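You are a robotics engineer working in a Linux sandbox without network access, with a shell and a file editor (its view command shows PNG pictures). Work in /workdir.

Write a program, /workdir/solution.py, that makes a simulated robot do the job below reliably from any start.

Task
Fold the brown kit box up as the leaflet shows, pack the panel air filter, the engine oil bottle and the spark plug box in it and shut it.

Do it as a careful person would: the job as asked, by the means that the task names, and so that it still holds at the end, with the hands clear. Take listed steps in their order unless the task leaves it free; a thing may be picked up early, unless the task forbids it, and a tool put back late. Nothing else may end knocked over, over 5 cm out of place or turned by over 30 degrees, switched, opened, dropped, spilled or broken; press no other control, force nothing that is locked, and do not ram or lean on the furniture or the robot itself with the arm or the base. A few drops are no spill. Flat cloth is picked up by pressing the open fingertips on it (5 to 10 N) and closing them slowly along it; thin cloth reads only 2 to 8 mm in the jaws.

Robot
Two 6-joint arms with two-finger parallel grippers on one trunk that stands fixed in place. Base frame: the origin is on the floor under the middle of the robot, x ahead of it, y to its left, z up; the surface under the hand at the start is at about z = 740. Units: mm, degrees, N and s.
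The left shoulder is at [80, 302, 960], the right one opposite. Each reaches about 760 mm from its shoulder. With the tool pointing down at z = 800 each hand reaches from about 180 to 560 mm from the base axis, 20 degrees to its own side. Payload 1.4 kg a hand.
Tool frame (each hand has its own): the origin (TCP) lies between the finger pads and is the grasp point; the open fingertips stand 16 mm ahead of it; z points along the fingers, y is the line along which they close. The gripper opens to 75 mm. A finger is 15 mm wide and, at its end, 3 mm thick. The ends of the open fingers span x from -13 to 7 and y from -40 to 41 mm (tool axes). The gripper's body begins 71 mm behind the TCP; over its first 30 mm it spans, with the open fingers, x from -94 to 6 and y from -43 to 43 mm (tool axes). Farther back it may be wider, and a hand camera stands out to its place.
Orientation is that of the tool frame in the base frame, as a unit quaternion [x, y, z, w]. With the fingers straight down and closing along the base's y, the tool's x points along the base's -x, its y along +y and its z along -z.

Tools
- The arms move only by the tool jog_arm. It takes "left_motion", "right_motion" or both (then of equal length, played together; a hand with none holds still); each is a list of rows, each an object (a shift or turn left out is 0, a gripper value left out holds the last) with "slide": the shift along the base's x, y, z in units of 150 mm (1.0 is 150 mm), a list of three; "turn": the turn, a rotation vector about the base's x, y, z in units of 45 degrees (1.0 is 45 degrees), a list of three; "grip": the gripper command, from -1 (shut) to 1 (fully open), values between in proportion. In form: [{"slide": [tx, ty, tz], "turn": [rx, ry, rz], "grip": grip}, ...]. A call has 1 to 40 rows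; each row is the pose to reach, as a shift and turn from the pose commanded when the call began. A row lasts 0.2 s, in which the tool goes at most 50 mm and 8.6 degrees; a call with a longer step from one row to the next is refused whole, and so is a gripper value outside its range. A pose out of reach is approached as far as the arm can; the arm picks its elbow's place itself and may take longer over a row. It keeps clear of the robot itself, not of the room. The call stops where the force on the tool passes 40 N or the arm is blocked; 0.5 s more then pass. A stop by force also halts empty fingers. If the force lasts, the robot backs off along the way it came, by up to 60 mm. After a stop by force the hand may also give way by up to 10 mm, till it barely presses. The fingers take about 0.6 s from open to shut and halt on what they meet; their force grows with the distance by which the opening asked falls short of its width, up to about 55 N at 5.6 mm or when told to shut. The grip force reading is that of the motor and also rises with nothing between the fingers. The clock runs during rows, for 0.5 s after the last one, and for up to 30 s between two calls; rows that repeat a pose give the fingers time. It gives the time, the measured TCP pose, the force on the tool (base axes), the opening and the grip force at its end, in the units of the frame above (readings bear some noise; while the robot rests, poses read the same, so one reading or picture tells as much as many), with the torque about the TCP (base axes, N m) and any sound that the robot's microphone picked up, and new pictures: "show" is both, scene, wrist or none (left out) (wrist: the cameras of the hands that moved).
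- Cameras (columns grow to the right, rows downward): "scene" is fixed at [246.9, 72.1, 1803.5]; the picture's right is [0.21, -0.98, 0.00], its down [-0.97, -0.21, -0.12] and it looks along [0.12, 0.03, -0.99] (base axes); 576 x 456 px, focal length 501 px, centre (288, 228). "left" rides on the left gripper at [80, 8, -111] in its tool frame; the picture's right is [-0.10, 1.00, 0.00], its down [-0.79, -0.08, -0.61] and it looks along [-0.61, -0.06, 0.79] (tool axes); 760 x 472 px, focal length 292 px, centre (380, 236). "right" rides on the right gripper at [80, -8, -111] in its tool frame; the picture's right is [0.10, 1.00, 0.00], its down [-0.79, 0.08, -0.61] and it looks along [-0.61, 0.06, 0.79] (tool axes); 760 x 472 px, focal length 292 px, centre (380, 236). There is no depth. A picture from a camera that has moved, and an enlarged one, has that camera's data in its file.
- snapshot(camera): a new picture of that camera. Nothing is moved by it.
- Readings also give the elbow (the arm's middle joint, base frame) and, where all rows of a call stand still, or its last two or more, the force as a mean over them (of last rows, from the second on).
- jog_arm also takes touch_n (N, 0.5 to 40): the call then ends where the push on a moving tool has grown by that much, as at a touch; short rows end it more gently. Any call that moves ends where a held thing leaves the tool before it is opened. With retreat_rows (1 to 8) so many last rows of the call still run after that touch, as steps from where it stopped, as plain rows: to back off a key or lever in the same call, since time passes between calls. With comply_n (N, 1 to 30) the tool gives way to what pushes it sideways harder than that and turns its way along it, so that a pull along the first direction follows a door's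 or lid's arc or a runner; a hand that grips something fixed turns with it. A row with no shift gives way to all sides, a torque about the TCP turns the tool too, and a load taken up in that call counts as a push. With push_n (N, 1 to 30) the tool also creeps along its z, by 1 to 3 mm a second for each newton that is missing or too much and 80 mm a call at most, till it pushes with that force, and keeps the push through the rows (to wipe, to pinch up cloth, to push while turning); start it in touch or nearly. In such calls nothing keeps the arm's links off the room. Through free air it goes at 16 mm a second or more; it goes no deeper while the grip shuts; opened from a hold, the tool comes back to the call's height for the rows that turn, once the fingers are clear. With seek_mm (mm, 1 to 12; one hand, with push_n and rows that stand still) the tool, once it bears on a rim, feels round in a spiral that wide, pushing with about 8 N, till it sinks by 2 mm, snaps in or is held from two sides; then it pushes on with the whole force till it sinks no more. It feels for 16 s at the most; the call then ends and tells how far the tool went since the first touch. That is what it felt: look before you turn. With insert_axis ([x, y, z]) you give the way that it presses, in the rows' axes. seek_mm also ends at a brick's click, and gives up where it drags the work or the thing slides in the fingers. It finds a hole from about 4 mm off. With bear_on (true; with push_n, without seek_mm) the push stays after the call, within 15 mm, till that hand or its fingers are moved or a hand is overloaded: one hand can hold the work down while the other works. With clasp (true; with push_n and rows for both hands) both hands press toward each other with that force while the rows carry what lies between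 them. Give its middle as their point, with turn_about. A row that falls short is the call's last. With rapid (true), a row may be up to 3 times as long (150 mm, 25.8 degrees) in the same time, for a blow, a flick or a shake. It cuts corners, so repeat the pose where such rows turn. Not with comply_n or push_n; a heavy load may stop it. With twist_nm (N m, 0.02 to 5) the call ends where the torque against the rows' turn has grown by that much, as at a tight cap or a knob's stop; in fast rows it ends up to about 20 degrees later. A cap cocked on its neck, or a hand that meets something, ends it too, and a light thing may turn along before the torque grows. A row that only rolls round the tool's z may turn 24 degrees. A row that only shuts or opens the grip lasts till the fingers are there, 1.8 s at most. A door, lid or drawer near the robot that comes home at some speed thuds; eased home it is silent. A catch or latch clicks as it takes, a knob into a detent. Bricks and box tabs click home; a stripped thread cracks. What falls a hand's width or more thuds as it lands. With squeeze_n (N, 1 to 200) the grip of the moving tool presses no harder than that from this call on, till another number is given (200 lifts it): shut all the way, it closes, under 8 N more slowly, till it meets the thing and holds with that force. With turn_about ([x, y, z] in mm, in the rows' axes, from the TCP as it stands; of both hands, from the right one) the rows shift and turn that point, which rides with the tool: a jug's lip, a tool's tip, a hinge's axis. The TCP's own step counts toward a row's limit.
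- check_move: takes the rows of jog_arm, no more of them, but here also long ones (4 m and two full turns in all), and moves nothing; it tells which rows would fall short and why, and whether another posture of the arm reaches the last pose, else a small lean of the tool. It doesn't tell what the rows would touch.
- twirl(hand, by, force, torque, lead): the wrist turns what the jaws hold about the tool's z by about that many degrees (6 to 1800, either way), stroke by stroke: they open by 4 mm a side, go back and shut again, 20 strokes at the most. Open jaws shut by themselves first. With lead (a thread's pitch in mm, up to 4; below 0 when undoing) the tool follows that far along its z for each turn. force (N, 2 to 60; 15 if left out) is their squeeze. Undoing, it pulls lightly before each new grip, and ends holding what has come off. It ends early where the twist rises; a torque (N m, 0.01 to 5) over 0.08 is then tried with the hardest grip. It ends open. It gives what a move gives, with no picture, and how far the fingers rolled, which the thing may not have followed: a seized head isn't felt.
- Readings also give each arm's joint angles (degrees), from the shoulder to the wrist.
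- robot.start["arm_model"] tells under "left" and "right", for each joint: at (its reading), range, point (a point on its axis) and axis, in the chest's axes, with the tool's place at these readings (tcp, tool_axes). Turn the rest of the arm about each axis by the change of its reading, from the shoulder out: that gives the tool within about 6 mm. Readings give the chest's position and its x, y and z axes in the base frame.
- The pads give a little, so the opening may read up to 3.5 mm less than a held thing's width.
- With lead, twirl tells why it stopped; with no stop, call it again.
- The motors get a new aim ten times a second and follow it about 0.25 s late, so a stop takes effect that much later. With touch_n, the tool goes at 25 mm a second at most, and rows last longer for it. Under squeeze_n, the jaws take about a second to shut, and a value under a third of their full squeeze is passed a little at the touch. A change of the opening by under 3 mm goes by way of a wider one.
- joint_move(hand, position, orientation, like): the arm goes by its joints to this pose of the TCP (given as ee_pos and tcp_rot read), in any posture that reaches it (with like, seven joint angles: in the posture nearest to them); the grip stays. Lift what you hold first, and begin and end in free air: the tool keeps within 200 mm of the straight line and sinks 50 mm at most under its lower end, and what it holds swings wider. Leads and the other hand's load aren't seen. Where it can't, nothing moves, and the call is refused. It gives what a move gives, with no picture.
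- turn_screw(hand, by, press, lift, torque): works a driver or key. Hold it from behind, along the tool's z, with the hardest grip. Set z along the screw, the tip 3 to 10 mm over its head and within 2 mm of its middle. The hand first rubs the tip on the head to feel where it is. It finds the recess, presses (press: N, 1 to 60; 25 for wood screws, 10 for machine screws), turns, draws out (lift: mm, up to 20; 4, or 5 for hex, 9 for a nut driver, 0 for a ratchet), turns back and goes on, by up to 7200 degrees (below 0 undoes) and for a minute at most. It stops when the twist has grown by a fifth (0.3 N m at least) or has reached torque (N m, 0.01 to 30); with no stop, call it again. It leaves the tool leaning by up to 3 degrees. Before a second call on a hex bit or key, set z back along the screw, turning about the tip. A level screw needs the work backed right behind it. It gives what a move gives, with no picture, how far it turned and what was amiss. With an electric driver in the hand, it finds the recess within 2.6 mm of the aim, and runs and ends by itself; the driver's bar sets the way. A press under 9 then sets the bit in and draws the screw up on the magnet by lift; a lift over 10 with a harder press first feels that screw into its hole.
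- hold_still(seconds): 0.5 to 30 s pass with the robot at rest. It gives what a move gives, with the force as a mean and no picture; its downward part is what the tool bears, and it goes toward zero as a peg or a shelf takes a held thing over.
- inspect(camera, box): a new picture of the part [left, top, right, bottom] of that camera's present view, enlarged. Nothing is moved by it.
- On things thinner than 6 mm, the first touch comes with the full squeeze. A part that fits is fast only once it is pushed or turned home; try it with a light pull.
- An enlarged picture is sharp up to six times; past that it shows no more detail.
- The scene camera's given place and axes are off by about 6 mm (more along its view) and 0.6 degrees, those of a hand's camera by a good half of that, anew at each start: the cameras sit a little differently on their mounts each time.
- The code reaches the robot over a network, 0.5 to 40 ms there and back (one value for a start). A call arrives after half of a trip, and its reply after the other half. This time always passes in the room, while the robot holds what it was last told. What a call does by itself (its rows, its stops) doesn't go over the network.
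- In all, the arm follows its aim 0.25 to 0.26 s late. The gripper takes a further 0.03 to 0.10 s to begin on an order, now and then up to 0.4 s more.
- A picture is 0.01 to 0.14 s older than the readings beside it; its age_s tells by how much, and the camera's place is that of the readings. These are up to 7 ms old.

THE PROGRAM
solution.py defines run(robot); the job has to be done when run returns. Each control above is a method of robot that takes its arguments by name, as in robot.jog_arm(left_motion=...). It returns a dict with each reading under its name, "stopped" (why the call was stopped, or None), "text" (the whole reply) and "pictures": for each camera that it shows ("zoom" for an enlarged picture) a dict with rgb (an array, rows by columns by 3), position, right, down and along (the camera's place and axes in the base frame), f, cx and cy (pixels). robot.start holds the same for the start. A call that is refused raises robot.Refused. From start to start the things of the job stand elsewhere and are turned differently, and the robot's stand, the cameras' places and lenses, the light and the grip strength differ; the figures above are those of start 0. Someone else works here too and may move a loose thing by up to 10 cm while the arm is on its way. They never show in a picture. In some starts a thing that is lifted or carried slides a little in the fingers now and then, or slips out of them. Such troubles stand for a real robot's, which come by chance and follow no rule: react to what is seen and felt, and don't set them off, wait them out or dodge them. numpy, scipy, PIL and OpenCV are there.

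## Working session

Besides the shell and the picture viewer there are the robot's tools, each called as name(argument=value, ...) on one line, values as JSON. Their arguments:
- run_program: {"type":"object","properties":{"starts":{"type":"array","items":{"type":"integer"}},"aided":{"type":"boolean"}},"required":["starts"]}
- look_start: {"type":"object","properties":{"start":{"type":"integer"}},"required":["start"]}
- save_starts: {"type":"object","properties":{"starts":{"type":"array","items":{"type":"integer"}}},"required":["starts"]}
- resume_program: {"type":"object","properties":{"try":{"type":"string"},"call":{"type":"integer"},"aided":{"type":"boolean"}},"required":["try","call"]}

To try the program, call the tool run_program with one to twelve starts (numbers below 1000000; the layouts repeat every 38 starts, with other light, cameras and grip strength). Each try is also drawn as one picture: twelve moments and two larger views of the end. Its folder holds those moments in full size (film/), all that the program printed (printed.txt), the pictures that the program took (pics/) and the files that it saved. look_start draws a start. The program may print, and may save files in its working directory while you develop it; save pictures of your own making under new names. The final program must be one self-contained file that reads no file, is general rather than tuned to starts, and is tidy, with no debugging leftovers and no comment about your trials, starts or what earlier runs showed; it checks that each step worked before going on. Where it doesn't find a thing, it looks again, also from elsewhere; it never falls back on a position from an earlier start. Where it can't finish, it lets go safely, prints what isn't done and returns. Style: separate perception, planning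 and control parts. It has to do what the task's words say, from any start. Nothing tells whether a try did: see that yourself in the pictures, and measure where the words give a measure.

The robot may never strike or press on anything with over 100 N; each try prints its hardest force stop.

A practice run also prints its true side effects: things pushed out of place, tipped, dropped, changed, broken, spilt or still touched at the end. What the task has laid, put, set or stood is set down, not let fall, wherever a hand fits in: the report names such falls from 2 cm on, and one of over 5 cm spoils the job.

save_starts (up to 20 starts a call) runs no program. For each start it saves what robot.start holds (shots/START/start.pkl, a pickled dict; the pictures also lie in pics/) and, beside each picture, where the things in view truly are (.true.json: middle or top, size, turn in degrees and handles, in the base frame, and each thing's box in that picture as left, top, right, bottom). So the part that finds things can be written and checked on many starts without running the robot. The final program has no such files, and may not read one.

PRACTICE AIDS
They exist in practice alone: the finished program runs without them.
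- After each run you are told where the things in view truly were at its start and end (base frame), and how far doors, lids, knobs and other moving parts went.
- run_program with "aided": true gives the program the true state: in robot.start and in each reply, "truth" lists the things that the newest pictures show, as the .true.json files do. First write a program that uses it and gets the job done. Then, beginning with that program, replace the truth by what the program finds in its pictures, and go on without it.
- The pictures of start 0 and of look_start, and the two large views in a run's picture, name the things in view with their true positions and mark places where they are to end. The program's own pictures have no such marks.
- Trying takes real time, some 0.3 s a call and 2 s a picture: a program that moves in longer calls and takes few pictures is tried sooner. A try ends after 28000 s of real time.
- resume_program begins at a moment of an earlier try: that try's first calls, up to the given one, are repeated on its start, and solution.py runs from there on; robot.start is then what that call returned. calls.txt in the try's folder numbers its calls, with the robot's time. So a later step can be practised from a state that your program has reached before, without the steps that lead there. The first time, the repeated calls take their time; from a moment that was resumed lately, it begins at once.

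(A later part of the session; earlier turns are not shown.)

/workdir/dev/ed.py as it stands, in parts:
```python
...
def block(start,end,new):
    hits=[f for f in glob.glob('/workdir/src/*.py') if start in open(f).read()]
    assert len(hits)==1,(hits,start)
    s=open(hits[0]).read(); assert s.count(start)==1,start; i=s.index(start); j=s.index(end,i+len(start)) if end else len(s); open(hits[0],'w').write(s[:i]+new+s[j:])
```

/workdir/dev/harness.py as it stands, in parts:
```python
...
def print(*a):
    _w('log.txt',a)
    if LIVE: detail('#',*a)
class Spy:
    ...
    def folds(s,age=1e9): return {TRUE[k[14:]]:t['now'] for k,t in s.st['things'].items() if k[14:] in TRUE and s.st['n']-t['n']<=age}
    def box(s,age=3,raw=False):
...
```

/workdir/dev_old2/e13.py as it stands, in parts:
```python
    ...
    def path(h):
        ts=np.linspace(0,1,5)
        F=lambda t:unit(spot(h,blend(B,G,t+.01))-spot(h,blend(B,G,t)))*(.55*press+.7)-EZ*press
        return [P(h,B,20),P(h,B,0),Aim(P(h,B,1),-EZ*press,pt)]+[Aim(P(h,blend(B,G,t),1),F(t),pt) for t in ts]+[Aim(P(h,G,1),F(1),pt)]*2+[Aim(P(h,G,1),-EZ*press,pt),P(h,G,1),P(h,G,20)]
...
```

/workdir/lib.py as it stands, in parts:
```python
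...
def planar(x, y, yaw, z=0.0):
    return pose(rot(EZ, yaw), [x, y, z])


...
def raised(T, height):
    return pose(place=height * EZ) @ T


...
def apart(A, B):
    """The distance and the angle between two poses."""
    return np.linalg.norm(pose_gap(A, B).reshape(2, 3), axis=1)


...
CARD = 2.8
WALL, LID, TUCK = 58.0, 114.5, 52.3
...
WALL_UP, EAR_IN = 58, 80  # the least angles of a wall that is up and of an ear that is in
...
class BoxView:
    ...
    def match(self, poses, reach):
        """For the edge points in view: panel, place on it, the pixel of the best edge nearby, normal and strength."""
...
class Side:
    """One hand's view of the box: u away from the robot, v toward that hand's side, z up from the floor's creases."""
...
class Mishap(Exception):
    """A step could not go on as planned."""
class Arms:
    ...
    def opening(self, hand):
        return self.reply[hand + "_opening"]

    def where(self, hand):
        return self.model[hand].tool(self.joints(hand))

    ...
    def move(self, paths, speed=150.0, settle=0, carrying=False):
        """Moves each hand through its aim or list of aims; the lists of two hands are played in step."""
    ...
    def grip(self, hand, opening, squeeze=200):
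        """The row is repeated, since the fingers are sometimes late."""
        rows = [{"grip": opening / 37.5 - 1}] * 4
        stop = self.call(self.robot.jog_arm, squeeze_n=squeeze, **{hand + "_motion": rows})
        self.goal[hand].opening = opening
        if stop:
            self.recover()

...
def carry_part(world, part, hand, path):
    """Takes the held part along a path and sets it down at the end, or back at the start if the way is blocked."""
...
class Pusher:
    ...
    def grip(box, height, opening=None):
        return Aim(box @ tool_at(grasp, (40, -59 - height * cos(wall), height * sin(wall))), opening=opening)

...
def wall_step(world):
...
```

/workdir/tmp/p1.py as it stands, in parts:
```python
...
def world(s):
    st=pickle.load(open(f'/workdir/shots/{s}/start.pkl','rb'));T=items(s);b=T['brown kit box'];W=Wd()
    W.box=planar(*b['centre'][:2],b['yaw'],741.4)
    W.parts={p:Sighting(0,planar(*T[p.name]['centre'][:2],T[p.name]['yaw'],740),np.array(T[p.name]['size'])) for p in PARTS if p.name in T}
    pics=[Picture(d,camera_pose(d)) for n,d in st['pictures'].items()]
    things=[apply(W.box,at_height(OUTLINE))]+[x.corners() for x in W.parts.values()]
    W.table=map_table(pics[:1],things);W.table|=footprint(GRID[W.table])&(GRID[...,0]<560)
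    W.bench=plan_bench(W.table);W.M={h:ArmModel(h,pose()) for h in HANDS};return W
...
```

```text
truly, at the end (base frame, mm): brown kit box middle [430.0, 6.0, 741.0], turned -88.0 degrees; panel air filter middle [430.0, 56.0, 753.0], turned -1.0 degrees; brown kit box inside top [434.0, 6.0, 743.0], turned -88.0 degrees; engine oil bottle middle [434.0, -42.0, 755.0], turned -174.0 degrees; spark plug box middle [434.0, 5.0, 755.0], turned 2.0 degrees; brown kit box left wall top middle [428.0, 96.0, 800.0], turned to 84.7 degrees (shut 90.0, open 0.0); brown kit box left front ear middle [392.0, 95.0, 772.0], turned to 89.7 degrees (shut 90.0, open 0.0); brown kit box right front ear middle [397.0, -85.0, 772.0], turned to 89.7 degrees (shut 90.0, open 0.0); brown kit box right wall top middle [433.0, -84.0, 800.0], turned to 85.2 degrees (shut 90.0, open 0.0); brown kit box left outer wall middle [428.0, 100.0, 771.0], turned to 89.5 degrees (shut 90.0, open 0.0); brown kit box left inner wall middle [428.0, 92.0, 772.0], turned to 94.5 degrees (shut 90.0, open 0.0); brown kit box right outer wall middle [433.0, -87.0, 771.0], turned to 89.5 degrees (shut 90.0, open 0.0); brown kit box left lid wing middle [432.0, 89.0, 776.0], turned to 88.9 degrees (shut 90.0, open 0.0); brown kit box right inner wall middle [432.0, -80.0, 772.0], turned to 94.1 degrees (shut 90.0, open 0.0); brown kit box right lid wing middle [436.0, -76.0, 776.0], turned to 88.9 degrees (shut 90.0, open 0.0); brown kit box right back ear middle [467.0, -83.0, 770.0], turned to 89.5 degrees (shut 90.0, open 0.0)
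truly, parts that move: brown kit box right lid wing turns from 90 (shut) to 0 (open) degrees: 0 at the start, -0.4 to 91.1 on the way, 88.9 at the end; brown kit box right back ear turns from 90 (shut) to 0 (open) degrees: 0 at the start, -7.7 to 171.8 on the way, 89.5 at the end; brown kit box lid turns from 90 (shut) to 0 (open) degrees: -0 at the start, -27.2 to 94.9 on the way, 94.8 at the end; brown kit box left lid wing turns from 90 (shut) to 0 (open) degrees: 0 at the start, -0.1 to 93.2 on the way, 88.9 at the end; brown kit box tuck flap turns from 90 (shut) to 0 (open) degrees: -0 at the start, -1.3 to 105.9 on the way, 84.1 at the end; brown kit box back wall turns from 90 (shut) to 0 (open) degrees: -0 at the start, -0.1 to 139.3 on the way, 87.5 at the end; brown kit box left back ear turns from 90 (shut) to 0 (open) degrees: 0 at the start, -4.4 to 168.9 on the way, 89.5 at the end; brown kit box right outer wall turns from 90 (shut) to 0 (open) degrees: -0 at the start, -2.7 to 90.7 on the way, 89.5 at the end

start 35: the program ran to its end; ended at 679 s after 477 calls; force stops 2, the hardest at 42 N; side effects: none; picture: runs/100_start35/film.png
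truly, at the start (base frame, mm): brown kit box middle [424.0, 38.0, 741.0], turned 178.0 degrees; panel air filter middle [572.0, 238.0, 750.0], turned 40.0 degrees; brown kit box inside top [424.0, 34.0, 743.0], turned 178.0 degrees; engine oil bottle middle [464.0, -325.0, 752.0], turned -13.0 degrees; spark plug box middle [263.0, 272.0, 752.0], turned -97.0 degrees; brown kit box right back ear middle [305.0, -44.0, 741.0], turned to 0.0 degrees (shut 90.0, open 0.0); brown kit box right lid wing middle [314.0, -134.0, 741.0], turned to 0.0 degrees (shut 90.0, open 0.0); brown kit box right front ear middle [311.0, 129.0, 741.0], turned to -0.0 degrees (shut 90.0, open 0.0); brown kit box right wall top middle [269.0, 44.0, 741.0], turned to 0.0 degrees (shut 90.0, open 0.0); brown kit box right outer wall middle [302.0, 42.0, 741.0], turned to -0.0 degrees (shut 90.0, open 0.0); brown kit box right inner wall middle [237.0, 45.0, 741.0], turned to 0.0 degrees (shut 90.0, open 0.0); brown kit box back wall middle [421.0, -50.0, 741.0], turned to -0.0 degrees (shut 90.0, open 0.0); brown kit box lid middle [418.0, -136.0, 741.0], turned to -0.0 degrees (shut 90.0, open 0.0); brown kit box front wall middle [427.0, 126.0, 741.0], turned to 0.0 degrees (shut 90.0, open 0.0); brown kit box tuck flap middle [415.0, -219.0, 741.0], turned to -0.0 degrees (shut 90.0, open 0.0); brown kit box left lid wing middle [521.0, -141.0, 741.0], turned to 0.0 degrees (shut 90.0, open 0.0)
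truly, at the end (base frame, mm): spark plug box middle [431.0, -9.0, 755.0], turned -179.0 degrees; brown kit box right wall top middle [431.0, -96.0, 799.0], turned to 92.6 degrees (shut 90.0, open 0.0); brown kit box right front ear middle [395.0, -97.0, 772.0], turned to 89.5 degrees (shut 90.0, open 0.0); brown kit box left wall top middle [426.0, 84.0, 800.0], turned to 87.4 degrees (shut 90.0, open 0.0); brown kit box right outer wall middle [431.0, -99.0, 771.0], turned to 89.5 degrees (shut 90.0, open 0.0); brown kit box left outer wall middle [426.0, 88.0, 771.0], turned to 89.5 degrees (shut 90.0, open 0.0); brown kit box right lid wing middle [434.0, -88.0, 776.0], turned to 88.9 degrees (shut 90.0, open 0.0); brown kit box left inner wall middle [426.0, 81.0, 771.0], turned to 92.0 degrees (shut 90.0, open 0.0); brown kit box front wall middle [367.0, -7.0, 770.0], turned to 84.6 degrees (shut 90.0, open 0.0)
truly, parts that move: brown kit box right back ear turns from 90 (shut) to 0 (open) degrees: 0 at the start, -5.6 to 170.6 on the way, 89.5 at the end; brown kit box right lid wing turns from 90 (shut) to 0 (open) degrees: 0 at the start, 0 to 97.9 on the way, 88.9 at the end; brown kit box right front ear turns from 90 (shut) to 0 (open) degrees: -0 at the start, -13.7 to 172 on the way, 89.5 at the end; brown kit box right wall top turns from 90 (shut) to 0 (open) degrees: 0 at the start, 0 to 96.1 on the way, 92.6 at the end; brown kit box right outer wall turns from 90 (shut) to 0 (open) degrees: -0 at the start, -0 to 90.7 on the way, 89.5 at the end; brown kit box right inner wall turns from 90 (shut) to 0 (open) degrees: 0 at the start, 0 to 110.6 on the way, 86.7 at the end; brown kit box back wall turns from 90 (shut) to 0 (open) degrees: -0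 at the start, -0 to 138.3 on the way, 87.5 at the end; brown kit box lid turns from 90 (shut) to 0 (open) degrees: -0 at the start, -26.4 to 94.9 on the way, 94.8 at the end

start 36: the program ran to its end; ended at 739 s after 549 calls; force stops 2, the hardest at 42 N; side effects: none; picture: runs/100_start36/film.png
truly, at the start (base frame, mm): brown kit box middle [393.0, -56.0, 741.0], turned -39.0 degrees; panel air filter middle [364.0, 364.0, 750.0], turned -144.0 degrees; brown kit box inside top [396.0, -53.0, 743.0], turned -39.0 degrees; engine oil bottle middle [433.0, -337.0, 752.0], turned 36.0 degrees; spark plug box middle [277.0, 227.0, 752.0], turned -166.0 degrees; brown kit box front wall middle [338.0, -124.0, 741.0], turned to 0.0 degrees (shut 90.0, open 0.0); brown kit box left back ear middle [358.0, 84.0, 741.0], turned to 0.0 degrees (shut 90.0, open 0.0); brown kit box right front ear middle [429.0, -197.0, 741.0], turned to -0.0 degrees (shut 90.0, open 0.0); brown kit box left inner wall middle [248.0, 61.0, 741.0], turned to 0.0 degrees (shut 90.0, open 0.0); brown kit box left wall top middle [273.0, 41.0, 741.0], turned to 0.0 degrees (shut 90.0, open 0.0); brown kit box left outer wall middle [298.0, 21.0, 741.0], turned to -0.0 degrees (shut 90.0, open 0.0); brown kit box left lid wing middle [424.0, 145.0, 741.0], turned to 0.0 degrees (shut 90.0, open 0.0); brown kit box right outer wall middle [489.0, -134.0, 741.0], turned to -0.0 degrees (shut 90.0, open 0.0); brown kit box right wall top middle [514.0, -154.0, 741.0], turned to 0.0 degrees (shut 90.0, open 0.0); brown kit box left front ear middle [249.0, -51.0, 741.0], turned to -0.0 degrees (shut 90.0, open 0.0); brown kit box right inner wall middle [538.0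, -174.0, 741.0], turned to 0.0 degrees (shut 90.0, open 0.0)
truly, at the end (base frame, mm): brown kit box middle [421.0, -5.0, 741.0], turned -90.0 degrees; panel air filter middle [424.0, 44.0, 753.0], turned 179.0 degrees; brown kit box inside top [425.0, -5.0, 743.0], turned -90.0 degrees; engine oil bottle middle [426.0, -54.0, 755.0], turned 3.0 degrees; spark plug box middle [423.0, -6.0, 755.0], turned -180.0 degrees; brown kit box right wall top middle [422.0, -95.0, 799.0], turned to 93.3 degrees (shut 90.0, open 0.0); brown kit box right front ear middle [387.0, -95.0, 771.0], turned to 89.5 degrees (shut 90.0, open 0.0); brown kit box left wall top middle [421.0, 85.0, 800.0], turned to 88.8 degrees (shut 90.0, open 0.0); brown kit box left front ear middle [386.0, 85.0, 771.0], turned to 89.5 degrees (shut 90.0, open 0.0); brown kit box right outer wall middle [422.0, -98.0, 771.0], turned to 89.5 degrees (shut 90.0, open 0.0); brown kit box left outer wall middle [421.0, 89.0, 771.0], turned to 89.5 degrees (shut 90.0, open 0.0); brown kit box right inner wall middle [422.0, -91.0, 771.0], turned to 86.0 degrees (shut 90.0, open 0.0); brown kit box right lid wing middle [425.0, -87.0, 776.0], turned to 88.9 degrees (shut 90.0, open 0.0); brown kit box left inner wall middle [421.0, 82.0, 771.0], turned to 90.6 degrees (shut 90.0, open 0.0); brown kit box left lid wing middle [424.0, 78.0, 776.0], turned to 88.8 degrees (shut 90.0, open 0.0); brown kit box right back ear middle [456.0, -95.0, 770.0], turned to 89.5 degrees (shut 90.0, open 0.0)
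truly, parts that move: brown kit box front wall turns from 90 (shut) to 0 (open) degrees: 0 at the start, 0 to 142.1 on the way, 85.8 at the end; brown kit box left back ear turns from 90 (shut) to 0 (open) degrees: 0 at the start, -3.7 to 170.4 on the way, 89.5 at the end; brown kit box right front ear turns from 90 (shut) to 0 (open) degrees: -0 at the start, -16 to 172 on the way, 89.5 at the end; brown kit box left inner wall turns from 90 (shut) to 0 (open) degrees: 0 at the start, 0 to 108.2 on the way, 90.6 at the end; brown kit box left wall top turns from 90 (shut) to 0 (open) degrees: 0 at the start, 0 to 94.4 on the way, 88.8 at the end; brown kit box left outer wall turns from 90 (shut) to 0 (open) degrees: -0 at the start, -0 to 90.8 on the way, 89.5 at the end; brown kit box left lid wing turns from 90 (shut) to 0 (open) degrees: 0 at the start, 0 to 93.9 on the way, 88.8 at the end; brown kit box right outer wall turns from 90 (shut) to 0 (open) degrees: -0 at the start, -0 to 90.7 on the way, 89.5 at the end

start 63: the program ran to its end; ended at 743 s after 540 calls; force stops 2, the hardest at 45 N; side effects: none; picture: runs/100_start63/film.png
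truly, at the start (base frame, mm): brown kit box middle [418.0, -51.0, 741.0], turned -137.0 degrees; panel air filter middle [671.0, 37.0, 750.0], turned 94.0 degrees; brown kit box inside top [421.0, -54.0, 743.0], turned -137.0 degrees; engine oil bottle middle [327.0, -282.0, 752.0], turned -142.0 degrees; spark plug box middle [518.0, 201.0, 752.0], turned -127.0 degrees; brown kit box front wall middle [358.0, 13.0, 741.0], turned to 0.0 degrees (shut 90.0, open 0.0); brown kit box left front ear middle [442.0, 92.0, 741.0], turned to -0.0 degrees (shut 90.0, open 0.0); brown kit box right front ear middle [274.0, -68.0, 741.0], turned to -0.0 degrees (shut 90.0, open 0.0); brown kit box right inner wall middle [283.0, -179.0, 741.0], turned to 0.0 degrees (shut 90.0, open 0.0); brown kit box right wall top middle [306.0, -158.0, 741.0], turned to 0.0 degrees (shut 90.0, open 0.0); brown kit box left outer wall middle [507.0, 33.0, 741.0], turned to -0.0 degrees (shut 90.0, open 0.0); brown kit box right outer wall middle [329.0, -135.0, 741.0], turned to -0.0 degrees (shut 90.0, open 0.0); brown kit box left wall top middle [530.0, 56.0, 741.0], turned to 0.0 degrees (shut 90.0, open 0.0); brown kit box right back ear middle [393.0, -194.0, 741.0], turned to 0.0 degrees (shut 90.0, open 0.0); brown kit box left inner wall middle [553.0, 77.0, 741.0], turned to 0.0 degrees (shut 90.0, open 0.0); brown kit box back wall middle [479.0, -115.0, 741.0], turned to -0.0 degrees (shut 90.0, open 0.0)
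truly, at the end (base frame, mm): brown kit box middle [438.0, 6.0, 741.0], turned -89.0 degrees; panel air filter middle [441.0, 56.0, 753.0], turned 177.0 degrees; brown kit box inside top [442.0, 6.0, 743.0], turned -89.0 degrees; engine oil bottle middle [442.0, -43.0, 755.0], turned -176.0 degrees; spark plug box middle [440.0, 5.0, 755.0], turned -180.0 degrees; brown kit box left wall top middle [437.0, 96.0, 800.0], turned to 82.9 degrees (shut 90.0, open 0.0); brown kit box left front ear middle [401.0, 96.0, 772.0], turned to 89.5 degrees (shut 90.0, open 0.0); brown kit box right wall top middle [439.0, -84.0, 799.0], turned to 92.6 degrees (shut 90.0, open 0.0); brown kit box right front ear middle [404.0, -85.0, 772.0], turned to 89.5 degrees (shut 90.0, open 0.0); brown kit box left outer wall middle [437.0, 99.0, 771.0], turned to 89.5 degrees (shut 90.0, open 0.0); brown kit box right outer wall middle [439.0, -88.0, 771.0], turned to 89.5 degrees (shut 90.0, open 0.0); brown kit box left inner wall middle [437.0, 92.0, 772.0], turned to 96.4 degrees (shut 90.0, open 0.0); brown kit box left lid wing middle [441.0, 88.0, 776.0], turned to 88.9 degrees (shut 90.0, open 0.0); brown kit box right inner wall middle [439.0, -80.0, 771.0], turned to 86.7 degrees (shut 90.0, open 0.0); brown kit box right lid wing middle [443.0, -76.0, 776.0], turned to 88.9 degrees (shut 90.0, open 0.0); brown kit box right back ear middle [473.0, -84.0, 770.0], turned to 89.5 degrees (shut 90.0, open 0.0)
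truly, parts that move: brown kit box front wall turns from 90 (shut) to 0 (open) degrees: 0 at the start, 0 to 140.5 on the way, 84.7 at the end; brown kit box left front ear turns from 90 (shut) to 0 (open) degrees: -0 at the start, -11.9 to 172 on the way, 89.5 at the end; brown kit box right front ear turns from 90 (shut) to 0 (open) degrees: -0 at the start, -11.9 to 172 on the way, 89.5 at the end; brown kit box right inner wall turns from 90 (shut) to 0 (open) degrees: 0 at the start, 0 to 110.9 on the way, 86.7 at the end; brown kit box right wall top turns from 90 (shut) to 0 (open) degrees: 0 at the start, 0 to 95.3 on the way, 92.6 at the end; brown kit box left outer wall turns from 90 (shut) to 0 (open) degrees: -0 at the start, -0 to 90.7 on the way, 89.5 at the end; brown kit box right outer wall turns from 90 (shut) to 0 (open) degrees: -0 at the start, -0 to 90.7 on the way, 89.5 at the end; brown kit box left wall top turns from 90 (shut) to 0 (open) degrees: 0 at the start, -0.1 to 88.7 on the way, 82.9 at the end
```

```bash
cd /workdir && cat > sm <<'E'
#!/bin/bash
for d in runs/$1_start*; do echo "${d#runs/$1_start}: $(grep true $d/log.txt | tail -1 | grep -oE '(lid|tuck|Lw|Rw)=[0-9]+' | head -4| tr '\n' ' ') cl=$(grep -o click $d/log.txt | wc -l) rolls=$(grep -c 's roll' $d/log.txt) tk=$(grep -c 's tuck' $d/log.txt) $(grep -E 'Trying|EXC|Not done|folded,' $d/log.txt | sed 's/Trying to//;s/The box is folded, packed and shut./OK/' | cut -c1-105| tr '\n' ';')"; done
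E
chmod +x sm; ./sm 100
```

```text
15: lid=94 tuck=84 Lw=89 Rw=89  cl=4 rolls=2 tk=1 OK;
31: lid=94 tuck=85 Lw=89 Rw=89  cl=4 rolls=2 tk=1  move the spark plug box aside: stopped in row 4 (left hand): the held thing left the tool; the commanded; move the engine oil bottle aside: the engine oil bottle has moved;OK;
32: lid=94 tuck=85 Lw=89 Rw=89  cl=4 rolls=2 tk=1 OK;
35: lid=95 tuck=84 Lw=89 Rw=89  cl=4 rolls=2 tk=1  move the panel air filter aside: the left hand missed the panel air filter;OK;
36: lid=94 tuck=85 Lw=89 Rw=89  cl=4 rolls=2 tk=1  move the panel air filter aside: the panel air filter has moved;OK;
6: lid=94 tuck=85 Lw=89 Rw=89  cl=4 rolls=2 tk=1 OK;
63: lid=95 tuck=84 Lw=89 Rw=89  cl=4 rolls=2 tk=1  move the engine oil bottle aside: the engine oil bottle has moved;OK;
66: lid=96 tuck=83 Lw=89 Rw=89  cl=4 rolls=2 tk=1 OK;
67: lid=95 tuck=84 Lw=89 Rw=89  cl=4 rolls=2 tk=1  move the engine oil bottle aside: the engine oil bottle has moved;OK;
68: lid=95 tuck=84 Lw=89 Rw=89  cl=4 rolls=2 tk=1  pack the spark plug box: the left hand missed the spark plug box;OK;
71: lid=94 tuck=86 Lw=89 Rw=89  cl=4 rolls=2 tk=1 OK;
72: lid=95 tuck=84 Lw=89 Rw=89  cl=4 rolls=2 tk=1  move the engine oil bottle aside: the engine oil bottle has moved; move the spark plug box aside: stopped in row 11 (left hand): the held thing left the tool; the commande;OK;
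```

View /workdir/runs/100_start63/film.png

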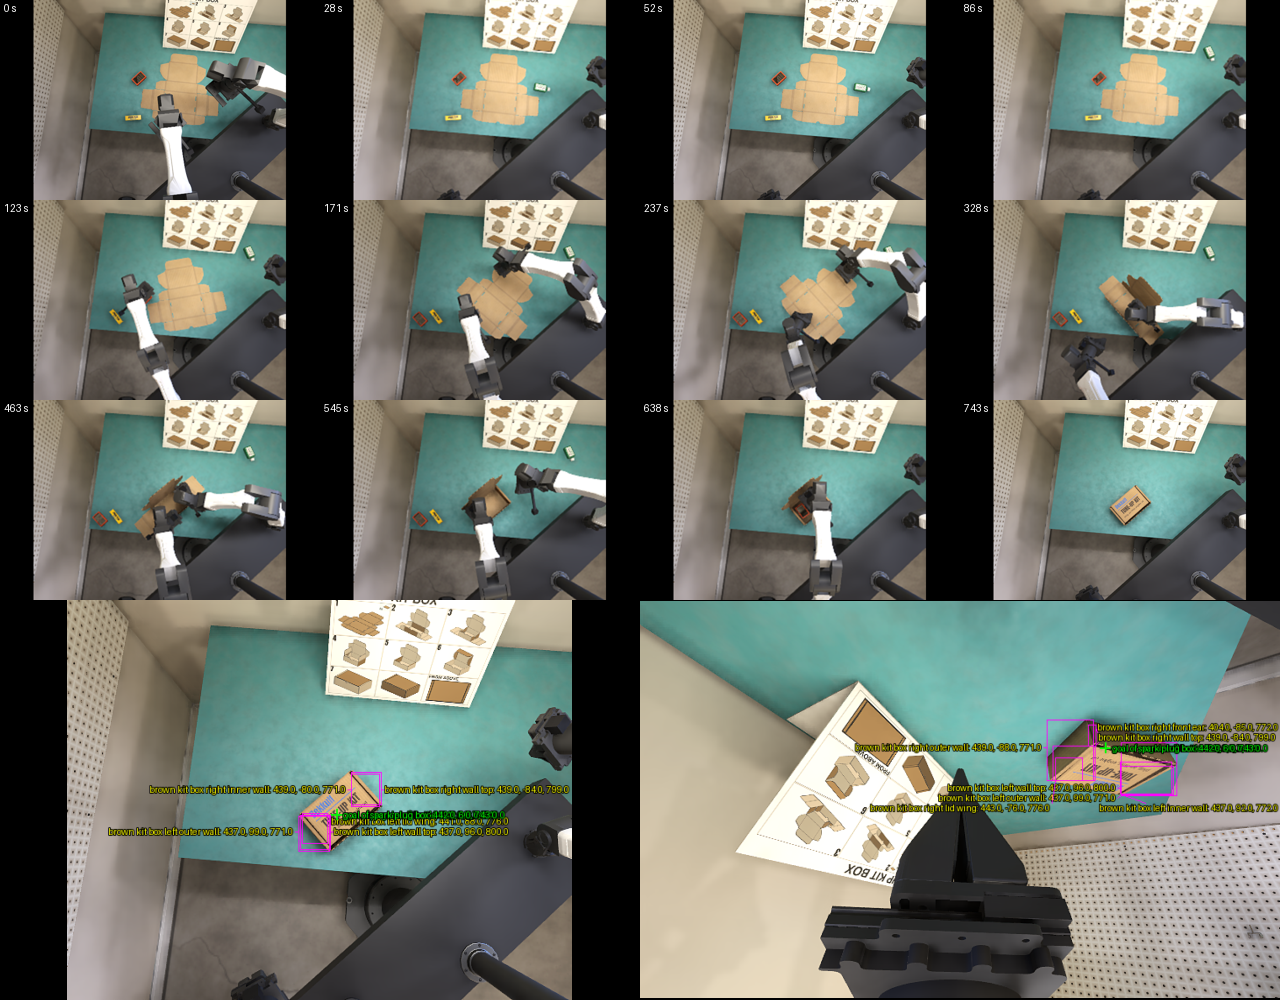

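```bash
cd /workdir && rm -rf src_100 && cp -r src src_100 && for d in runs/087_start18 runs/090_start1 runs/090_start11 runs/098_start16 runs/100_start31 runs/100_start72; do echo $d; grep -B3 -A1 -E 'STOP.*left the tool' $d/detail.txt | grep -E 'carry_part|STOP' | cut -c1-120 | sed 's/: the held.*//'; done; sed -n 150,220p src/d_see.py
```

```text
runs/087_start18
476 carry_part l[-7 458 41]F[-1 0 2]o23.5 plug[421 458 789]12t0
 STOP 477 stopped in row 9 (left hand)
477 carry_part l[-9 262 66]F[0 1 0]o0.0 plug[409 352 752]2t0
runs/090_start1
441 carry_part l[244 230 41]F[-2 0 2]o47.5 air[637 244 786]-1t0
 STOP 442 stopped in row 9 (left hand)
442 carry_part l[56 186 67]F[2 -1 0]o20.9 air[584 226 750]1t0
 STOP 479 stopped in row 2 (right hand)
479 carry_part r[-39 523 42]F[-1 -1 0]o15.6 oil[418 -538 752]-19t0
runs/090_start11
 STOP 397 stopped in row 2 (left hand)
397 carry_part l[11 456 42]F[-1 -1 1]o0.0 plug[411 459 752]9t0
runs/098_start16
437 carry_part r[142 368 41]F[0 0 2]o44.2 oil[560 -372 756]177t5
 STOP 438 stopped in row 4 (right hand)
438 carry_part r[114 330 50]F[4 0 0]o18.3 oil[563 -372 752]177t0
runs/100_start31
70 carry_part l[-182 187 41]F[0 1 2]o24.4 plug[292 290 767]142t3
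 STOP 71 stopped in row 4 (left hand)
71 carry_part l[-172 236 40]F[-1 0 0]o0.0 plug[290 290 752]143t0
 STOP 370 stopped in row 2 (left hand)
runs/100_start72
101 carry_part l[-111 261 40]F[-1 -1 2]o23.5 plug[487 279 788]-59t1
 STOP 102 stopped in row 11 (left hand)
102 carry_part l[-227 368 42]F[-1 -1 0]o0.0 plug[448 371 752]-26t0
    """A part as it lies: the pose of the middle of its underside, x along its length, and its size."""
    misfit: float
    pose: np.ndarray
    size: np.ndarray

    def corners(self, margin=0.0):
        square = np.array([(-1, -1), (1, -1), (1, 1), (-1, 1)])
        return apply(self.pose, at_height(square * (self.size[:2] / 2 + margin)))


def part_outlines(picture, part):
    """The hulls of the largest patches of a part's colour: as they are, and with the glare that adjoins them."""
    colour = cv2.morphologyEx(picture.mask(part.name), cv2.MORPH_OPEN, np.ones((2, 2), "u1")) * picture.mask(part.name)
    glare = (picture.light.max(2) > 5.1) & (picture.mask("table") == 0)
    for mask, doubt in ((colour > 0, 0), ((colour > 0) | glare, 0.7)):
        _, labels = cv2.connectedComponents(cv2.dilate(mask.astype("u1"), np.ones((7, 7), "u1")))
        for label, _ in collections.Counter(labels[colour > 0].tolist()).most_common(4):
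            yield cv2.convexHull(cv2.findNonZero(np.uint8(mask & (labels == label)))).reshape(-1, 2), doubt


def find_part(picture, part):
    """The best sighting of a part that lies flat or on its edge, or None."""
    length, width, height = part.size
    found = []
    for pixels, doubt in part_outlines(picture, part):
        for size, rarity in (((length, width, height), 0), ((length, height, width), 1.5)):
            misfit, T = fit_part(picture, pixels, size, part.rounding)
            ends = [[(s * (length / 2 + x), 0, 0.7 * size[2]) for x in range(6, 18)] for s in (1, -1)]
            white = sample(picture.mask("white"), picture.project(apply(T, ends))).mean(1)
            T = T @ planar(np.sign(white[0] - white[1]) * part.cap / 2, 0, 0)
            if misfit < 4.5 and np.hypot(*T[:2, 3]) < 950:
                found.append(Sighting(misfit + doubt + rarity, T, np.add(size, [part.cap, 0, 0])))
    return min(found, key=lambda sighting: sighting.misfit, default=None)


def lies_in_box(picture, part, box):
    """Whether a good share of a part is seen through the open top of the box."""
    mouth = apply(box, at_height(np.dstack(np.meshgrid(np.arange(-82.0, 83), np.arange(-56.0, 57))), WALL))
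    return sample(picture.mask(part.name), picture.project(mouth)).sum() > 0.15 * part.size[0] * part.size[1]


def footprint(points, margin=0.0):
    """The cells of the table's grid that lie within a margin of the convex hull of some points."""
    cells = np.zeros(GRID.shape[:2], "u1")
    cv2.fillPoly(cells, [cv2.convexHull(np.int32((np.asarray(points)[:, :2] - GRID[0, 0]) / CELL + 0.5))], 1)
    return distance_from(cells) <= margin


def distance_from(cells):
    return CELL * cv2.distanceTransform(np.uint8(cells == 0), cv2.DIST_L2, 5)


def on_grid(values, points):
    return sample(values, (np.atleast_2d(points)[None, :, :2] - GRID[0, 0]) / CELL)[0]


def card_change(before, after):
    """The share of the card that only one of two pictures from the same place shows."""
    first, second = before.mask("card") > 0, after.mask("card") > 0
    return (first ^ second).sum() / max((first | second).sum(), 1)


def map_table(pictures, things):
    """The cells where the table is bare, or would be without the given things (each an array of points)."""
    bare = np.uint8(sum(picture.from_above("table") > 0.5 for picture in pictures) > 0)
    _, labels, stats, _ = cv2.connectedComponentsWithStats(cv2.medianBlur(bare, 5))
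    bare = (labels > 0) & (stats[labels, cv2.CC_STAT_AREA] > 0.1 * stats[1:, cv2.CC_STAT_AREA].max())
    covered = np.any([footprint(points, 25) for points in things], axis=0)
    return cv2.medianBlur(np.uint8(footprint(GRID[bare]) & (bare | covered)), 7) > 0
```

```bash
cd /workdir && python3 - <<'E'
import glob,re
for d in sorted(glob.glob('runs/100_start*')+glob.glob('runs/099_start*')):
    L=open(d+'/log.txt').read().split('\n');step='';o=[]
    for l in L:
        m=re.match(r'\d+ \d+s (.*)',l)
        if m: step=m[1]
        if l.startswith(' change'): o.append('ch'+l.split()[1][1:])
        if l.startswith(' true'):
            g=lambda k:(re.search(r' '+k+r'=(-?\d+)',l.split('|')[0]) or [0,'0'])[1]
            if 'pry the front' in step:o.append('F'+g('F'))
            if 'pry the lid' in step:o.append('l'+g('lid'))
            if 'turn the' in step or 'right ears' in step:o.append(g('F')+'/'+g('B'))
            if 'right ears' in step:o.append(','.join(g(k) for k in('LFe','LBe','RFe','RBe')))
            if 'roll the right' in step:o.append('t'+g('Lt')+','+g('Rt'))
            if 'lower the lid' in step:o.append('lid'+g('lid')+'/'+g('tuck'))
    print(d[5:].replace('_start',':'),*o)
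E
```

```text
099:15 F12 l18 82/74 74/60 102,100,102,102 ch.13
099:20 F12 l18 82/72 74/66 102,101,102,100 ch.15
099:21 F12 l18 82/74 73/68 102,102,102,100 ch.03
099:24 F13 l18 84/74 74/69 102,101,102,101 ch.05
099:27 F12 l18 81/75 74/69 102,101,102,101 ch.03
099:28 F12 l18 82/75 71/68 102,101,102,100 ch.13
099:29 F13 l18 81/74 73/66 102,101,102,102 ch.07
099:30 F13 l18 80/75 73/68 102,100,102,102 ch.03
099:33 F13 l18 82/72 75/66 102,99,102,102 ch.2
099:34 F12 l18 81/75 73/68 102,100,102,102 ch.07
099:6 F13 l18 79/73 72/62 102,98,102,102 ch.04
099:7 F12 l18 81/75 75/68 102,99,102,101 ch.12
100:15 F12 l18 81/75 75/69 102,101,102,101 ch.11 ch.06 t89,93 lid59/39
100:31 F14 l18 82/75 72/69 102,102,102,100 ch.08 ch.08 t87,93 lid57/39
100:32 F12 l17 81/73 76/63 102,101,102,102 ch.1 ch.08 t89,93 lid60/39
100:35 F13 l18 81/75 72/71 102,101,102,101 ch.05 ch.08 t86,93 lid59/39
100:36 F12 l18 83/74 73/68 102,100,102,100 ch.06 ch.09 t89,93 lid58/39
100:6 F12 l18 80/74 74/63 102,99,102,102 ch.04 ch.06 t82,91 lid58/38
100:63 F12 l17 81/74 74/68 102,99,102,101 ch.05 ch.04 t83,93 lid60/39
100:66 F12 l18 82/74 74/68 102,100,102,101 ch.06 ch.07 t87,93 lid59/39
100:67 F12 l17 82/75 74/68 102,101,102,102 ch.08 ch.06 t87,93 lid60/39
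100:68 F13 l17 81/74 75/63 102,101,102,102 ch.04 ch.07 t85,92 lid60/39
100:71 F12 l18 81/75 75/70 102,100,102,100 ch.03 ch.04 t88,94 lid59/39
100:72 F12 l18 83/74 74/68 102,100,102,101 ch.04 ch.04 t84,85 lid60/38
```

```bash
cd /workdir && for s in 6 63 72 71; do echo == $s; grep -E 'seat_tabs|press_rim|heard' runs/100_start$s/detail.txt | awk '{print} /press_rim/{exit}' | sed -E 's/ r\[[^]]*\]F\[[^]]*\]o[0-9.]*//' | cut -c1-100; grep -m1 frame runs/100_start$s/log.txt; done
```

```text
== 6
309 seat_tabs l[4 86 30]F[-1 0 0]o8.5 Li=111 Lt=69
310 seat_tabs l[3 90 33]F[-3 2 4]o8.5 y=0
311 seat_tabs l[1 90 34]F[-3 2 4]o8.8 yaw=-88
312 seat_tabs l[3 92 18]F[4 -1 -18]o8.9 Li=107 Lt=73
313 seat_tabs l[-5 92 10]F[1 0 -4]o19.9 
314 seat_tabs l[0 90 32]F[0 0 2]o19.9 
315 seat_tabs l[0 90 32]F[-1 0 0]o8.7 
316 seat_tabs l[0 90 32]F[0 0 -1]o8.7 
317 seat_tabs l[-1 90 33]F[-3 2 0]o8.8 
# NOTE 318 heard click, click
318 seat_tabs l[4 90 20]F[9 -3 -22]o9.0 Li=101 Lt=80
319 seat_tabs l[-7 94 8]F[2 -1 -4]o20.0 Lt=78
320 seat_tabs l[-1 89 75]F[2 -1 0]o20.0 
321 press_rim l[-32 121 129]F[1 1 1]o0.0 Lt=83 F=84
frame (-2.3,0.4,0.3) box (497.2,-137.4,5.2) bench 410.0 425.0
== 63
360 seat_tabs l[1 87 30]F[1 -1 -4]o8.6 Lt=72 Li=108 LBe=90
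361 seat_tabs l[0 88 32]F[-1 1 6]o8.4 x=436
362 seat_tabs l[-1 88 32]F[-4 3 5]o8.8 
# NOTE 363 heard click, click
363 seat_tabs l[2 89 26]F[2 -1 -12]o9.0 Lt=80 Li=100 x=438
364 seat_tabs l[3 89 28]F[0 0 0]o19.9 
365 seat_tabs l[2 88 76]F[3 -2 1]o19.9 
366 press_rim l[-29 120 130]F[-2 1 0]o0.0 Lt=83
frame (-12.1,-1.7,-0.3) box (405.5,-55.1,-136.9) bench 410.0 425.0
== 72
348 seat_tabs l[3 87 30]F[1 -1 -3]o8.5 LBe=90 Lt=70 Li=110
349 seat_tabs l[2 88 32]F[-5 4 7]o8.5 
350 seat_tabs l[1 88 32]F[-2 2 6]o8.8 
# NOTE 351 heard click, click
351 seat_tabs l[3 89 21]F[10 -2 -27]o9.0 Lt=81 Li=100
352 seat_tabs l[-6 92 9]F[3 -1 -8]o20.0 
353 seat_tabs l[0 88 75]F[3 -2 0]o20.0 
354 press_rim l[-31 120 128]F[0 0 1]o0.0 Lt=85
frame (-6.3,-2.2,-0.3) box (477.9,-4.6,66.0) bench 410.0 425.0
== 71
292 seat_tabs l[3 86 30]F[0 0 -2]o8.7 LBe=90 Lt=69 Li=111 LFe=90
293 seat_tabs l[2 88 33]F[-6 4 7]o8.7 
294 seat_tabs l[2 89 32]F[-5 4 7]o8.8 
# NOTE 295 heard click, click
295 seat_tabs l[5 90 26]F[3 0 -10]o9.2 Lt=82 Li=98
296 seat_tabs l[-2 92 21]F[1 0 -2]o20.1 
297 seat_tabs l[-4 90 73]F[3 -1 0]o20.1 
298 press_rim l[-34 122 128]F[-3 0 1]o0.0 Lt=89 F=84
frame (-5.3,-0.2,0.5) box (454.4,-94.5,49.2) bench 410.0 425.0
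```

```bash
cd /workdir && grep -n "WALL_UP" src/*.py && ./ed <<'E'
sub('''    if min(folds["front"], folds["back"]) < WALL_UP:
        return wall_step(world)
''','''    turned = apart(world.box, world.bench.crosswise)[1] > 30
    if min(folds["front"], folds["back"]) < (WALL_LEANING if turned else WALL_UP):
        return wall_step(world)
''')
sub('''WALL_UP, EAR_IN = 58, 80  # the least angles of a wall that is up and of an ear that is in
''','''WALL_UP, EAR_IN = 62, 80  # the least angles of a wall that is up and of an ear that is in
WALL_LEANING = 30  # the least angle from which a wall that was up can be drawn upright
''')
sub('''    """Presses on the rim's inner edge, so that the tabs click home."""
    side = Side(world.box, hand)
    stages = ((75, 0), (60, 0), (59, 21), (59, 21), (60, 0), (75, 0))
    pressing = [side.aim((0, 85, z), (20, 0, 0, -60), force=(0, 0, -force), opening=0) for z, force in stages]
''','''    """Presses twice on the rim's inner edge, which levels it and sends the tabs fully home."""
    side = Side(world.box, hand)
    stages = ((75, 0), (60, 0), (59, 21), (59, 21), (60, 0), (75, 0))
    pressing = [side.aim((0, v, z), (20, 0, 0, -60), force=(0, 0, -force), opening=0)
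                for v in (85, 82) for z, force in stages]
''')
block('def carry_part','def carrying_height','''def carry_part(world, part, hand, path, pile=0):
    """Takes the held part along a path and sets it down at the end, if need be on a pile of up to the given height.

    If the way is blocked, it is set down again at the start.
    """
    arms, width, passed = world.arms, world.arms.opening(hand), [world.arms.goal[hand].T]
    try:
        for T in path[:-1]:
            arms.move({hand: T}, carrying=True)
            passed.append(T)
        for aim in (12, 0):
            arms.move({hand: raised(path[-1], aim)}, speed=70, carrying=True)
            height = arms.where(hand)[2, 3] - path[-1][2, 3]
            if height > aim + 5:
                break
        if height > pile + 7:
            raise Mishap(f"something lies under the {part.name}")
    except Mishap:
        if arms.opening(hand) > width - 4:
            arms.move({hand: passed[::-1]}, speed=100, carrying=True)
        raise
    if height > 7:
        arms.move({hand: raised(path[-1], height)}, carrying=True)
    arms.grip(hand, width + 8)
    arms.move({hand: raised(path[-1], 80)})


''')
sub("    carry_part(world, part, hand, [T @ hold for T in way])\n","    carry_part(world, part, hand, [T @ hold for T in way], pile=WALL - 10 - seen.size[2])\n")
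E
sed -n 1,30p src/e_fit.py; cat tmp/m1.py; for s in 6 63 72 71 15; do grep -E 's (roll|pack)' runs/100_start$s/log.txt | cut -d' ' -f1,3,5 | tr '\n' ';'; echo; done; grep -h carry_part runs/100_start*/detail.txt | grep -oE '[lr]\[-?[0-9]+ -?[0-9]+ -?[0-9]+\]' | sed -E 's/.* (-?[0-9]+)\]/\1/' | sort -n | uniq -c | awk '{printf "%s:%s ",$2,$1}'
```

```text
src/c_box.py:9:WALL_UP, EAR_IN = 58, 80  # the least angles of a wall that is up and of an ear that is in
src/i_job.py:26:    if folds["back"] < WALL_UP:
src/i_job.py:34:    if min(folds["front"], folds["back"]) < WALL_UP:
# ======================================================================================================
# Perception: the box at any stage of folding
# ======================================================================================================
# A state of the box is an array: x, y and yaw of its floor, then the angle of each crease.

CREASES = list(PANELS)[1:]
EDGE_STEP, RASTER_MIDDLE = 7, 300


def raster_of_panels():
    """The number of the panel at each square millimetre of the flat blank, or -1."""
    raster = np.full((2 * RASTER_MIDDLE,) * 2, -1, "i4")
    for number, panel in enumerate(PANELS.values()):
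        cv2.fillPoly(raster, [np.int32(panel.outline + RASTER_MIDDLE + 0.5)], number)
    return raster


def panel_at(points, raster=raster_of_panels()):
    cells = np.int32((points[..., :2] + RASTER_MIDDLE + 0.5).clip(0, 2 * RASTER_MIDDLE - 1))
    return raster[cells[..., 1], cells[..., 0]]


def sample_panel_edges():
    """Points on all panels' edges, their outward normals, their panels, and the panels beyond them."""
    samples = [edge_samples(panel.outline, EDGE_STEP) for panel in PANELS.values()]
    points, normals = (at_height(np.concatenate(column)) for column in zip(*samples))
    owners = np.repeat(range(len(samples)), [len(each[0]) for each in samples])
    return points, normals, owners, panel_at(points + 3.2 * normals)


def main(W):
    s=_next(W)
    try: s.skill(W,*s.arguments)
    except Mishap as m: print('MISHAP',m)
284 roll left;330 roll right;362 pack panel;383 pack engine;404 pack spark;
335 roll left;375 roll right;407 pack panel;428 pack engine;459 pack spark;
323 roll left;363 roll right;401 pack panel;422 pack engine;453 pack spark;
267 roll left;307 roll right;339 pack panel;360 pack engine;391 pack spark;
289 roll left;329 roll right;361 pack panel;382 pack engine;418 pack spark;
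2:5 4:13 5:30 6:10 7:8 8:12 9:4 10:4 11:16 12:25 13:4 14:1 38:1 39:4 40:16 41:42 42:33 43:3 44:1 51:1 52:4 53:5 55:6 56:7 57:9 58:4 77:3 78:20 79:18 80:8 81:8 82:10 83:7 84:9 85:6 86:12 87:3 88:5 89:3 90:3 91:2 92:12 93:8 94:1 750:4 751:4 752:9 753:25 754:3 755:22 757:6 758:5 759:5 760:3 761:4 762:1 784:2 785:6 786:14 787:15 788:14 789:12 791:1 800:2 801:3 802:1 803:6 804:5 805:4 806:2 807:1 820:1 822:1 823:3 824:8 825:5 826:1 827:7 828:9 829:3 830:9 831:1 
```

```bash
cd /workdir && ./ed <<'E'
sub('''    if folds["front"] < 7:
''','''    if apart(world.box, world.bench.crosswise)[1] > 40:
        raise Mishap("the box has been turned away with its walls only half up")
    if folds["front"] < 7:
''')
E
cat > tmp/m2.py <<'E'
_slot=slot_pose
def slot_pose(box,part,size):
    if part.name.startswith('panel'):
        n=Spy.W.robot.st['n']
        return box@planar(*((0,2,90) if n<390 else (22,0,100) if n<413 else (-20,2,80)),CARD/2)
    return _slot(box,part,size)
E
./mk 'USE_TRUTH=False;RESUME=[("100_start6",284),("100_start63",335),("100_start72",323)]' tmp/m2.py
```

```text
(no output)
```

resume_program(try="100_start6", call=284, aided=true)

```text
start 6: the program ran to its end; ended at 732 s after 237 calls; force stops 0; side effects: none; picture: runs/101_start6/film.png
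truly, at the start (base frame, mm): brown kit box middle [499.0, -140.0, 741.0], turned 5.0 degrees; panel air filter middle [565.0, 255.0, 750.0], turned -141.0 degrees; brown kit box inside top [499.0, -137.0, 743.0], turned 5.0 degrees; engine oil bottle middle [361.0, -422.0, 752.0], turned -137.0 degrees; spark plug box middle [465.0, 367.0, 752.0], turned 167.0 degrees; brown kit box left lid wing middle [381.0, 26.0, 741.0], turned to 0.0 degrees (shut 90.0, open 0.0); brown kit box left inner wall middle [313.0, -156.0, 741.0], turned to -0.0 degrees (shut 90.0, open 0.0); brown kit box left wall top middle [345.0, -154.0, 741.0], turned to -0.0 degrees (shut 90.0, open 0.0); brown kit box left outer wall middle [377.0, -151.0, 741.0], turned to -0.0 degrees (shut 90.0, open 0.0); brown kit box tuck flap middle [477.0, 116.0, 741.0], turned to -0.0 degrees (shut 90.0, open 0.0); brown kit box left back ear middle [376.0, -64.0, 741.0], turned to 0.0 degrees (shut 90.0, open 0.0); brown kit box left front ear middle [391.0, -237.0, 741.0], turned to -0.0 degrees (shut 90.0, open 0.0); brown kit box lid middle [484.0, 33.0, 741.0], turned to -0.0 degrees (shut 90.0, open 0.0); brown kit box back wall middle [491.0, -53.0, 741.0], turned to -0.0 degrees (shut 90.0, open 0.0); brown kit box front wall middle [506.0, -228.0, 741.0], turned to 0.0 degrees (shut 90.0, open 0.0); brown kit box right lid wing middle [587.0, 43.0, 741.0], turned to 0.0 degrees (shut 90.0, open 0.0)
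truly, at the end (base frame, mm): brown kit box middle [424.0, 3.0, 741.0], turned -90.0 degrees; panel air filter middle [426.0, -12.0, 753.0], turned -171.0 degrees; brown kit box inside top [428.0, 3.0, 743.0], turned -90.0 degrees; engine oil bottle middle [434.0, -50.0, 766.0], turned -172.0 degrees; spark plug box middle [427.0, 1.0, 775.0], turned 179.0 degrees; brown kit box left wall top middle [423.0, 93.0, 800.0], turned to 85.7 degrees (shut 90.0, open 0.0); brown kit box left front ear middle [388.0, 93.0, 771.0], turned to 89.5 degrees (shut 90.0, open 0.0); brown kit box right wall top middle [425.0, -87.0, 799.0], turned to 90.9 degrees (shut 90.0, open 0.0); brown kit box right front ear middle [389.0, -87.0, 771.0], turned to 89.5 degrees (shut 90.0, open 0.0); brown kit box left outer wall middle [423.0, 97.0, 771.0], turned to 89.5 degrees (shut 90.0, open 0.0); brown kit box left inner wall middle [423.0, 89.0, 772.0], turned to 93.6 degrees (shut 90.0, open 0.0); brown kit box left lid wing middle [428.0, 85.0, 776.0], turned to 88.9 degrees (shut 90.0, open 0.0); brown kit box right outer wall middle [425.0, -91.0, 771.0], turned to 89.5 degrees (shut 90.0, open 0.0); brown kit box right inner wall middle [425.0, -83.0, 771.0], turned to 88.5 degrees (shut 90.0, open 0.0); brown kit box right lid wing middle [429.0, -79.0, 776.0], turned to 88.8 degrees (shut 90.0, open 0.0); brown kit box right back ear middle [459.0, -87.0, 770.0], turned to 89.5 degrees (shut 90.0, open 0.0)
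truly, parts that move: brown kit box left lid wing turns from 90 (shut) to 0 (open) degrees: 0 at the start, 0 to 96.6 on the way, 88.9 at the end; brown kit box left inner wall turns from 90 (shut) to 0 (open) degrees: -0 at the start, -0 to 111.7 on the way, 93.6 at the end; brown kit box left wall top turns from 90 (shut) to 0 (open) degrees: -0 at the start, -0 to 87.3 on the way, 85.7 at the end; brown kit box left outer wall turns from 90 (shut) to 0 (open) degrees: -0 at the start, -0 to 90.7 on the way, 89.5 at the end; brown kit box tuck flap turns from 90 (shut) to 0 (open) degrees: -0 at the start, -1.3 to 102.8 on the way, 83.8 at the end; brown kit box left back ear turns from 90 (shut) to 0 (open) degrees: 0 at the start, -3.5 to 167.8 on the way, 89.5 at the end; brown kit box left front ear turns from 90 (shut) to 0 (open) degrees: -0 at the start, -8.7 to 172 on the way, 89.5 at the end; brown kit box lid turns from 90 (shut) to 0 (open) degrees: -0 at the start, -26.4 to 95.2 on the way, 95.2 at the end
```

resume_program(try="100_start63", call=335, aided=true)

```text
start 63: the program ran to its end; ended at 745 s after 208 calls; force stops 2, the hardest at 45 N; side effects: none; picture: runs/102_start63/film.png
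truly, at the start (base frame, mm): brown kit box middle [418.0, -51.0, 741.0], turned -137.0 degrees; panel air filter middle [671.0, 37.0, 750.0], turned 94.0 degrees; brown kit box inside top [421.0, -54.0, 743.0], turned -137.0 degrees; engine oil bottle middle [327.0, -282.0, 752.0], turned -142.0 degrees; spark plug box middle [518.0, 201.0, 752.0], turned -127.0 degrees; brown kit box front wall middle [358.0, 13.0, 741.0], turned to 0.0 degrees (shut 90.0, open 0.0); brown kit box left front ear middle [442.0, 92.0, 741.0], turned to -0.0 degrees (shut 90.0, open 0.0); brown kit box right front ear middle [274.0, -68.0, 741.0], turned to -0.0 degrees (shut 90.0, open 0.0); brown kit box right inner wall middle [283.0, -179.0, 741.0], turned to 0.0 degrees (shut 90.0, open 0.0); brown kit box right wall top middle [306.0, -158.0, 741.0], turned to 0.0 degrees (shut 90.0, open 0.0); brown kit box left outer wall middle [507.0, 33.0, 741.0], turned to -0.0 degrees (shut 90.0, open 0.0); brown kit box right outer wall middle [329.0, -135.0, 741.0], turned to -0.0 degrees (shut 90.0, open 0.0); brown kit box left wall top middle [530.0, 56.0, 741.0], turned to 0.0 degrees (shut 90.0, open 0.0); brown kit box right back ear middle [393.0, -194.0, 741.0], turned to 0.0 degrees (shut 90.0, open 0.0); brown kit box left inner wall middle [553.0, 77.0, 741.0], turned to 0.0 degrees (shut 90.0, open 0.0); brown kit box back wall middle [479.0, -115.0, 741.0], turned to -0.0 degrees (shut 90.0, open 0.0)
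truly, at the end (base frame, mm): brown kit box middle [441.0, 7.0, 741.0], turned -90.0 degrees; panel air filter middle [445.0, 28.0, 753.0], turned 170.0 degrees; brown kit box inside top [445.0, 7.0, 743.0], turned -90.0 degrees; engine oil bottle middle [444.0, -39.0, 755.0], turned -180.0 degrees; spark plug box middle [445.0, 5.0, 775.0], turned -179.0 degrees; brown kit box left wall top middle [441.0, 98.0, 800.0], turned to 90.1 degrees (shut 90.0, open 0.0); brown kit box left front ear middle [406.0, 97.0, 771.0], turned to 89.5 degrees (shut 90.0, open 0.0); brown kit box right wall top middle [441.0, -83.0, 799.0], turned to 92.7 degrees (shut 90.0, open 0.0); brown kit box right front ear middle [406.0, -83.0, 771.0], turned to 89.5 degrees (shut 90.0, open 0.0); brown kit box left outer wall middle [441.0, 101.0, 771.0], turned to 89.5 degrees (shut 90.0, open 0.0); brown kit box left inner wall middle [441.0, 94.0, 771.0], turned to 89.2 degrees (shut 90.0, open 0.0); brown kit box right outer wall middle [441.0, -86.0, 771.0], turned to 89.5 degrees (shut 90.0, open 0.0); brown kit box left lid wing middle [445.0, 90.0, 776.0], turned to 88.9 degrees (shut 90.0, open 0.0); brown kit box right inner wall middle [441.0, -79.0, 771.0], turned to 86.6 degrees (shut 90.0, open 0.0); brown kit box right lid wing middle [445.0, -75.0, 776.0], turned to 88.9 degrees (shut 90.0, open 0.0); brown kit box right back ear middle [475.0, -83.0, 770.0], turned to 89.5 degrees (shut 90.0, open 0.0)
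truly, parts that move: brown kit box front wall turns from 90 (shut) to 0 (open) degrees: 0 at the start, 0 to 140.5 on the way, 85.7 at the end; brown kit box left front ear turns from 90 (shut) to 0 (open) degrees: -0 at the start, -11.9 to 172 on the way, 89.5 at the end; brown kit box right front ear turns from 90 (shut) to 0 (open) degrees: -0 at the start, -11.9 to 172 on the way, 89.5 at the end; brown kit box right inner wall turns from 90 (shut) to 0 (open) degrees: 0 at the start, 0 to 108.6 on the way, 86.6 at the end; brown kit box right wall top turns from 90 (shut) to 0 (open) degrees: 0 at the start, 0 to 96.1 on the way, 92.7 at the end; brown kit box left outer wall turns from 90 (shut) to 0 (open) degrees: -0 at the start, -0 to 90.7 on the way, 89.5 at the end; brown kit box right outer wall turns from 90 (shut) to 0 (open) degrees: -0 at the start, -0 to 90.7 on the way, 89.5 at the end; brown kit box left wall top turns from 90 (shut) to 0 (open) degrees: 0 at the start, -0.1 to 91.3 on the way, 90.1 at the end
```

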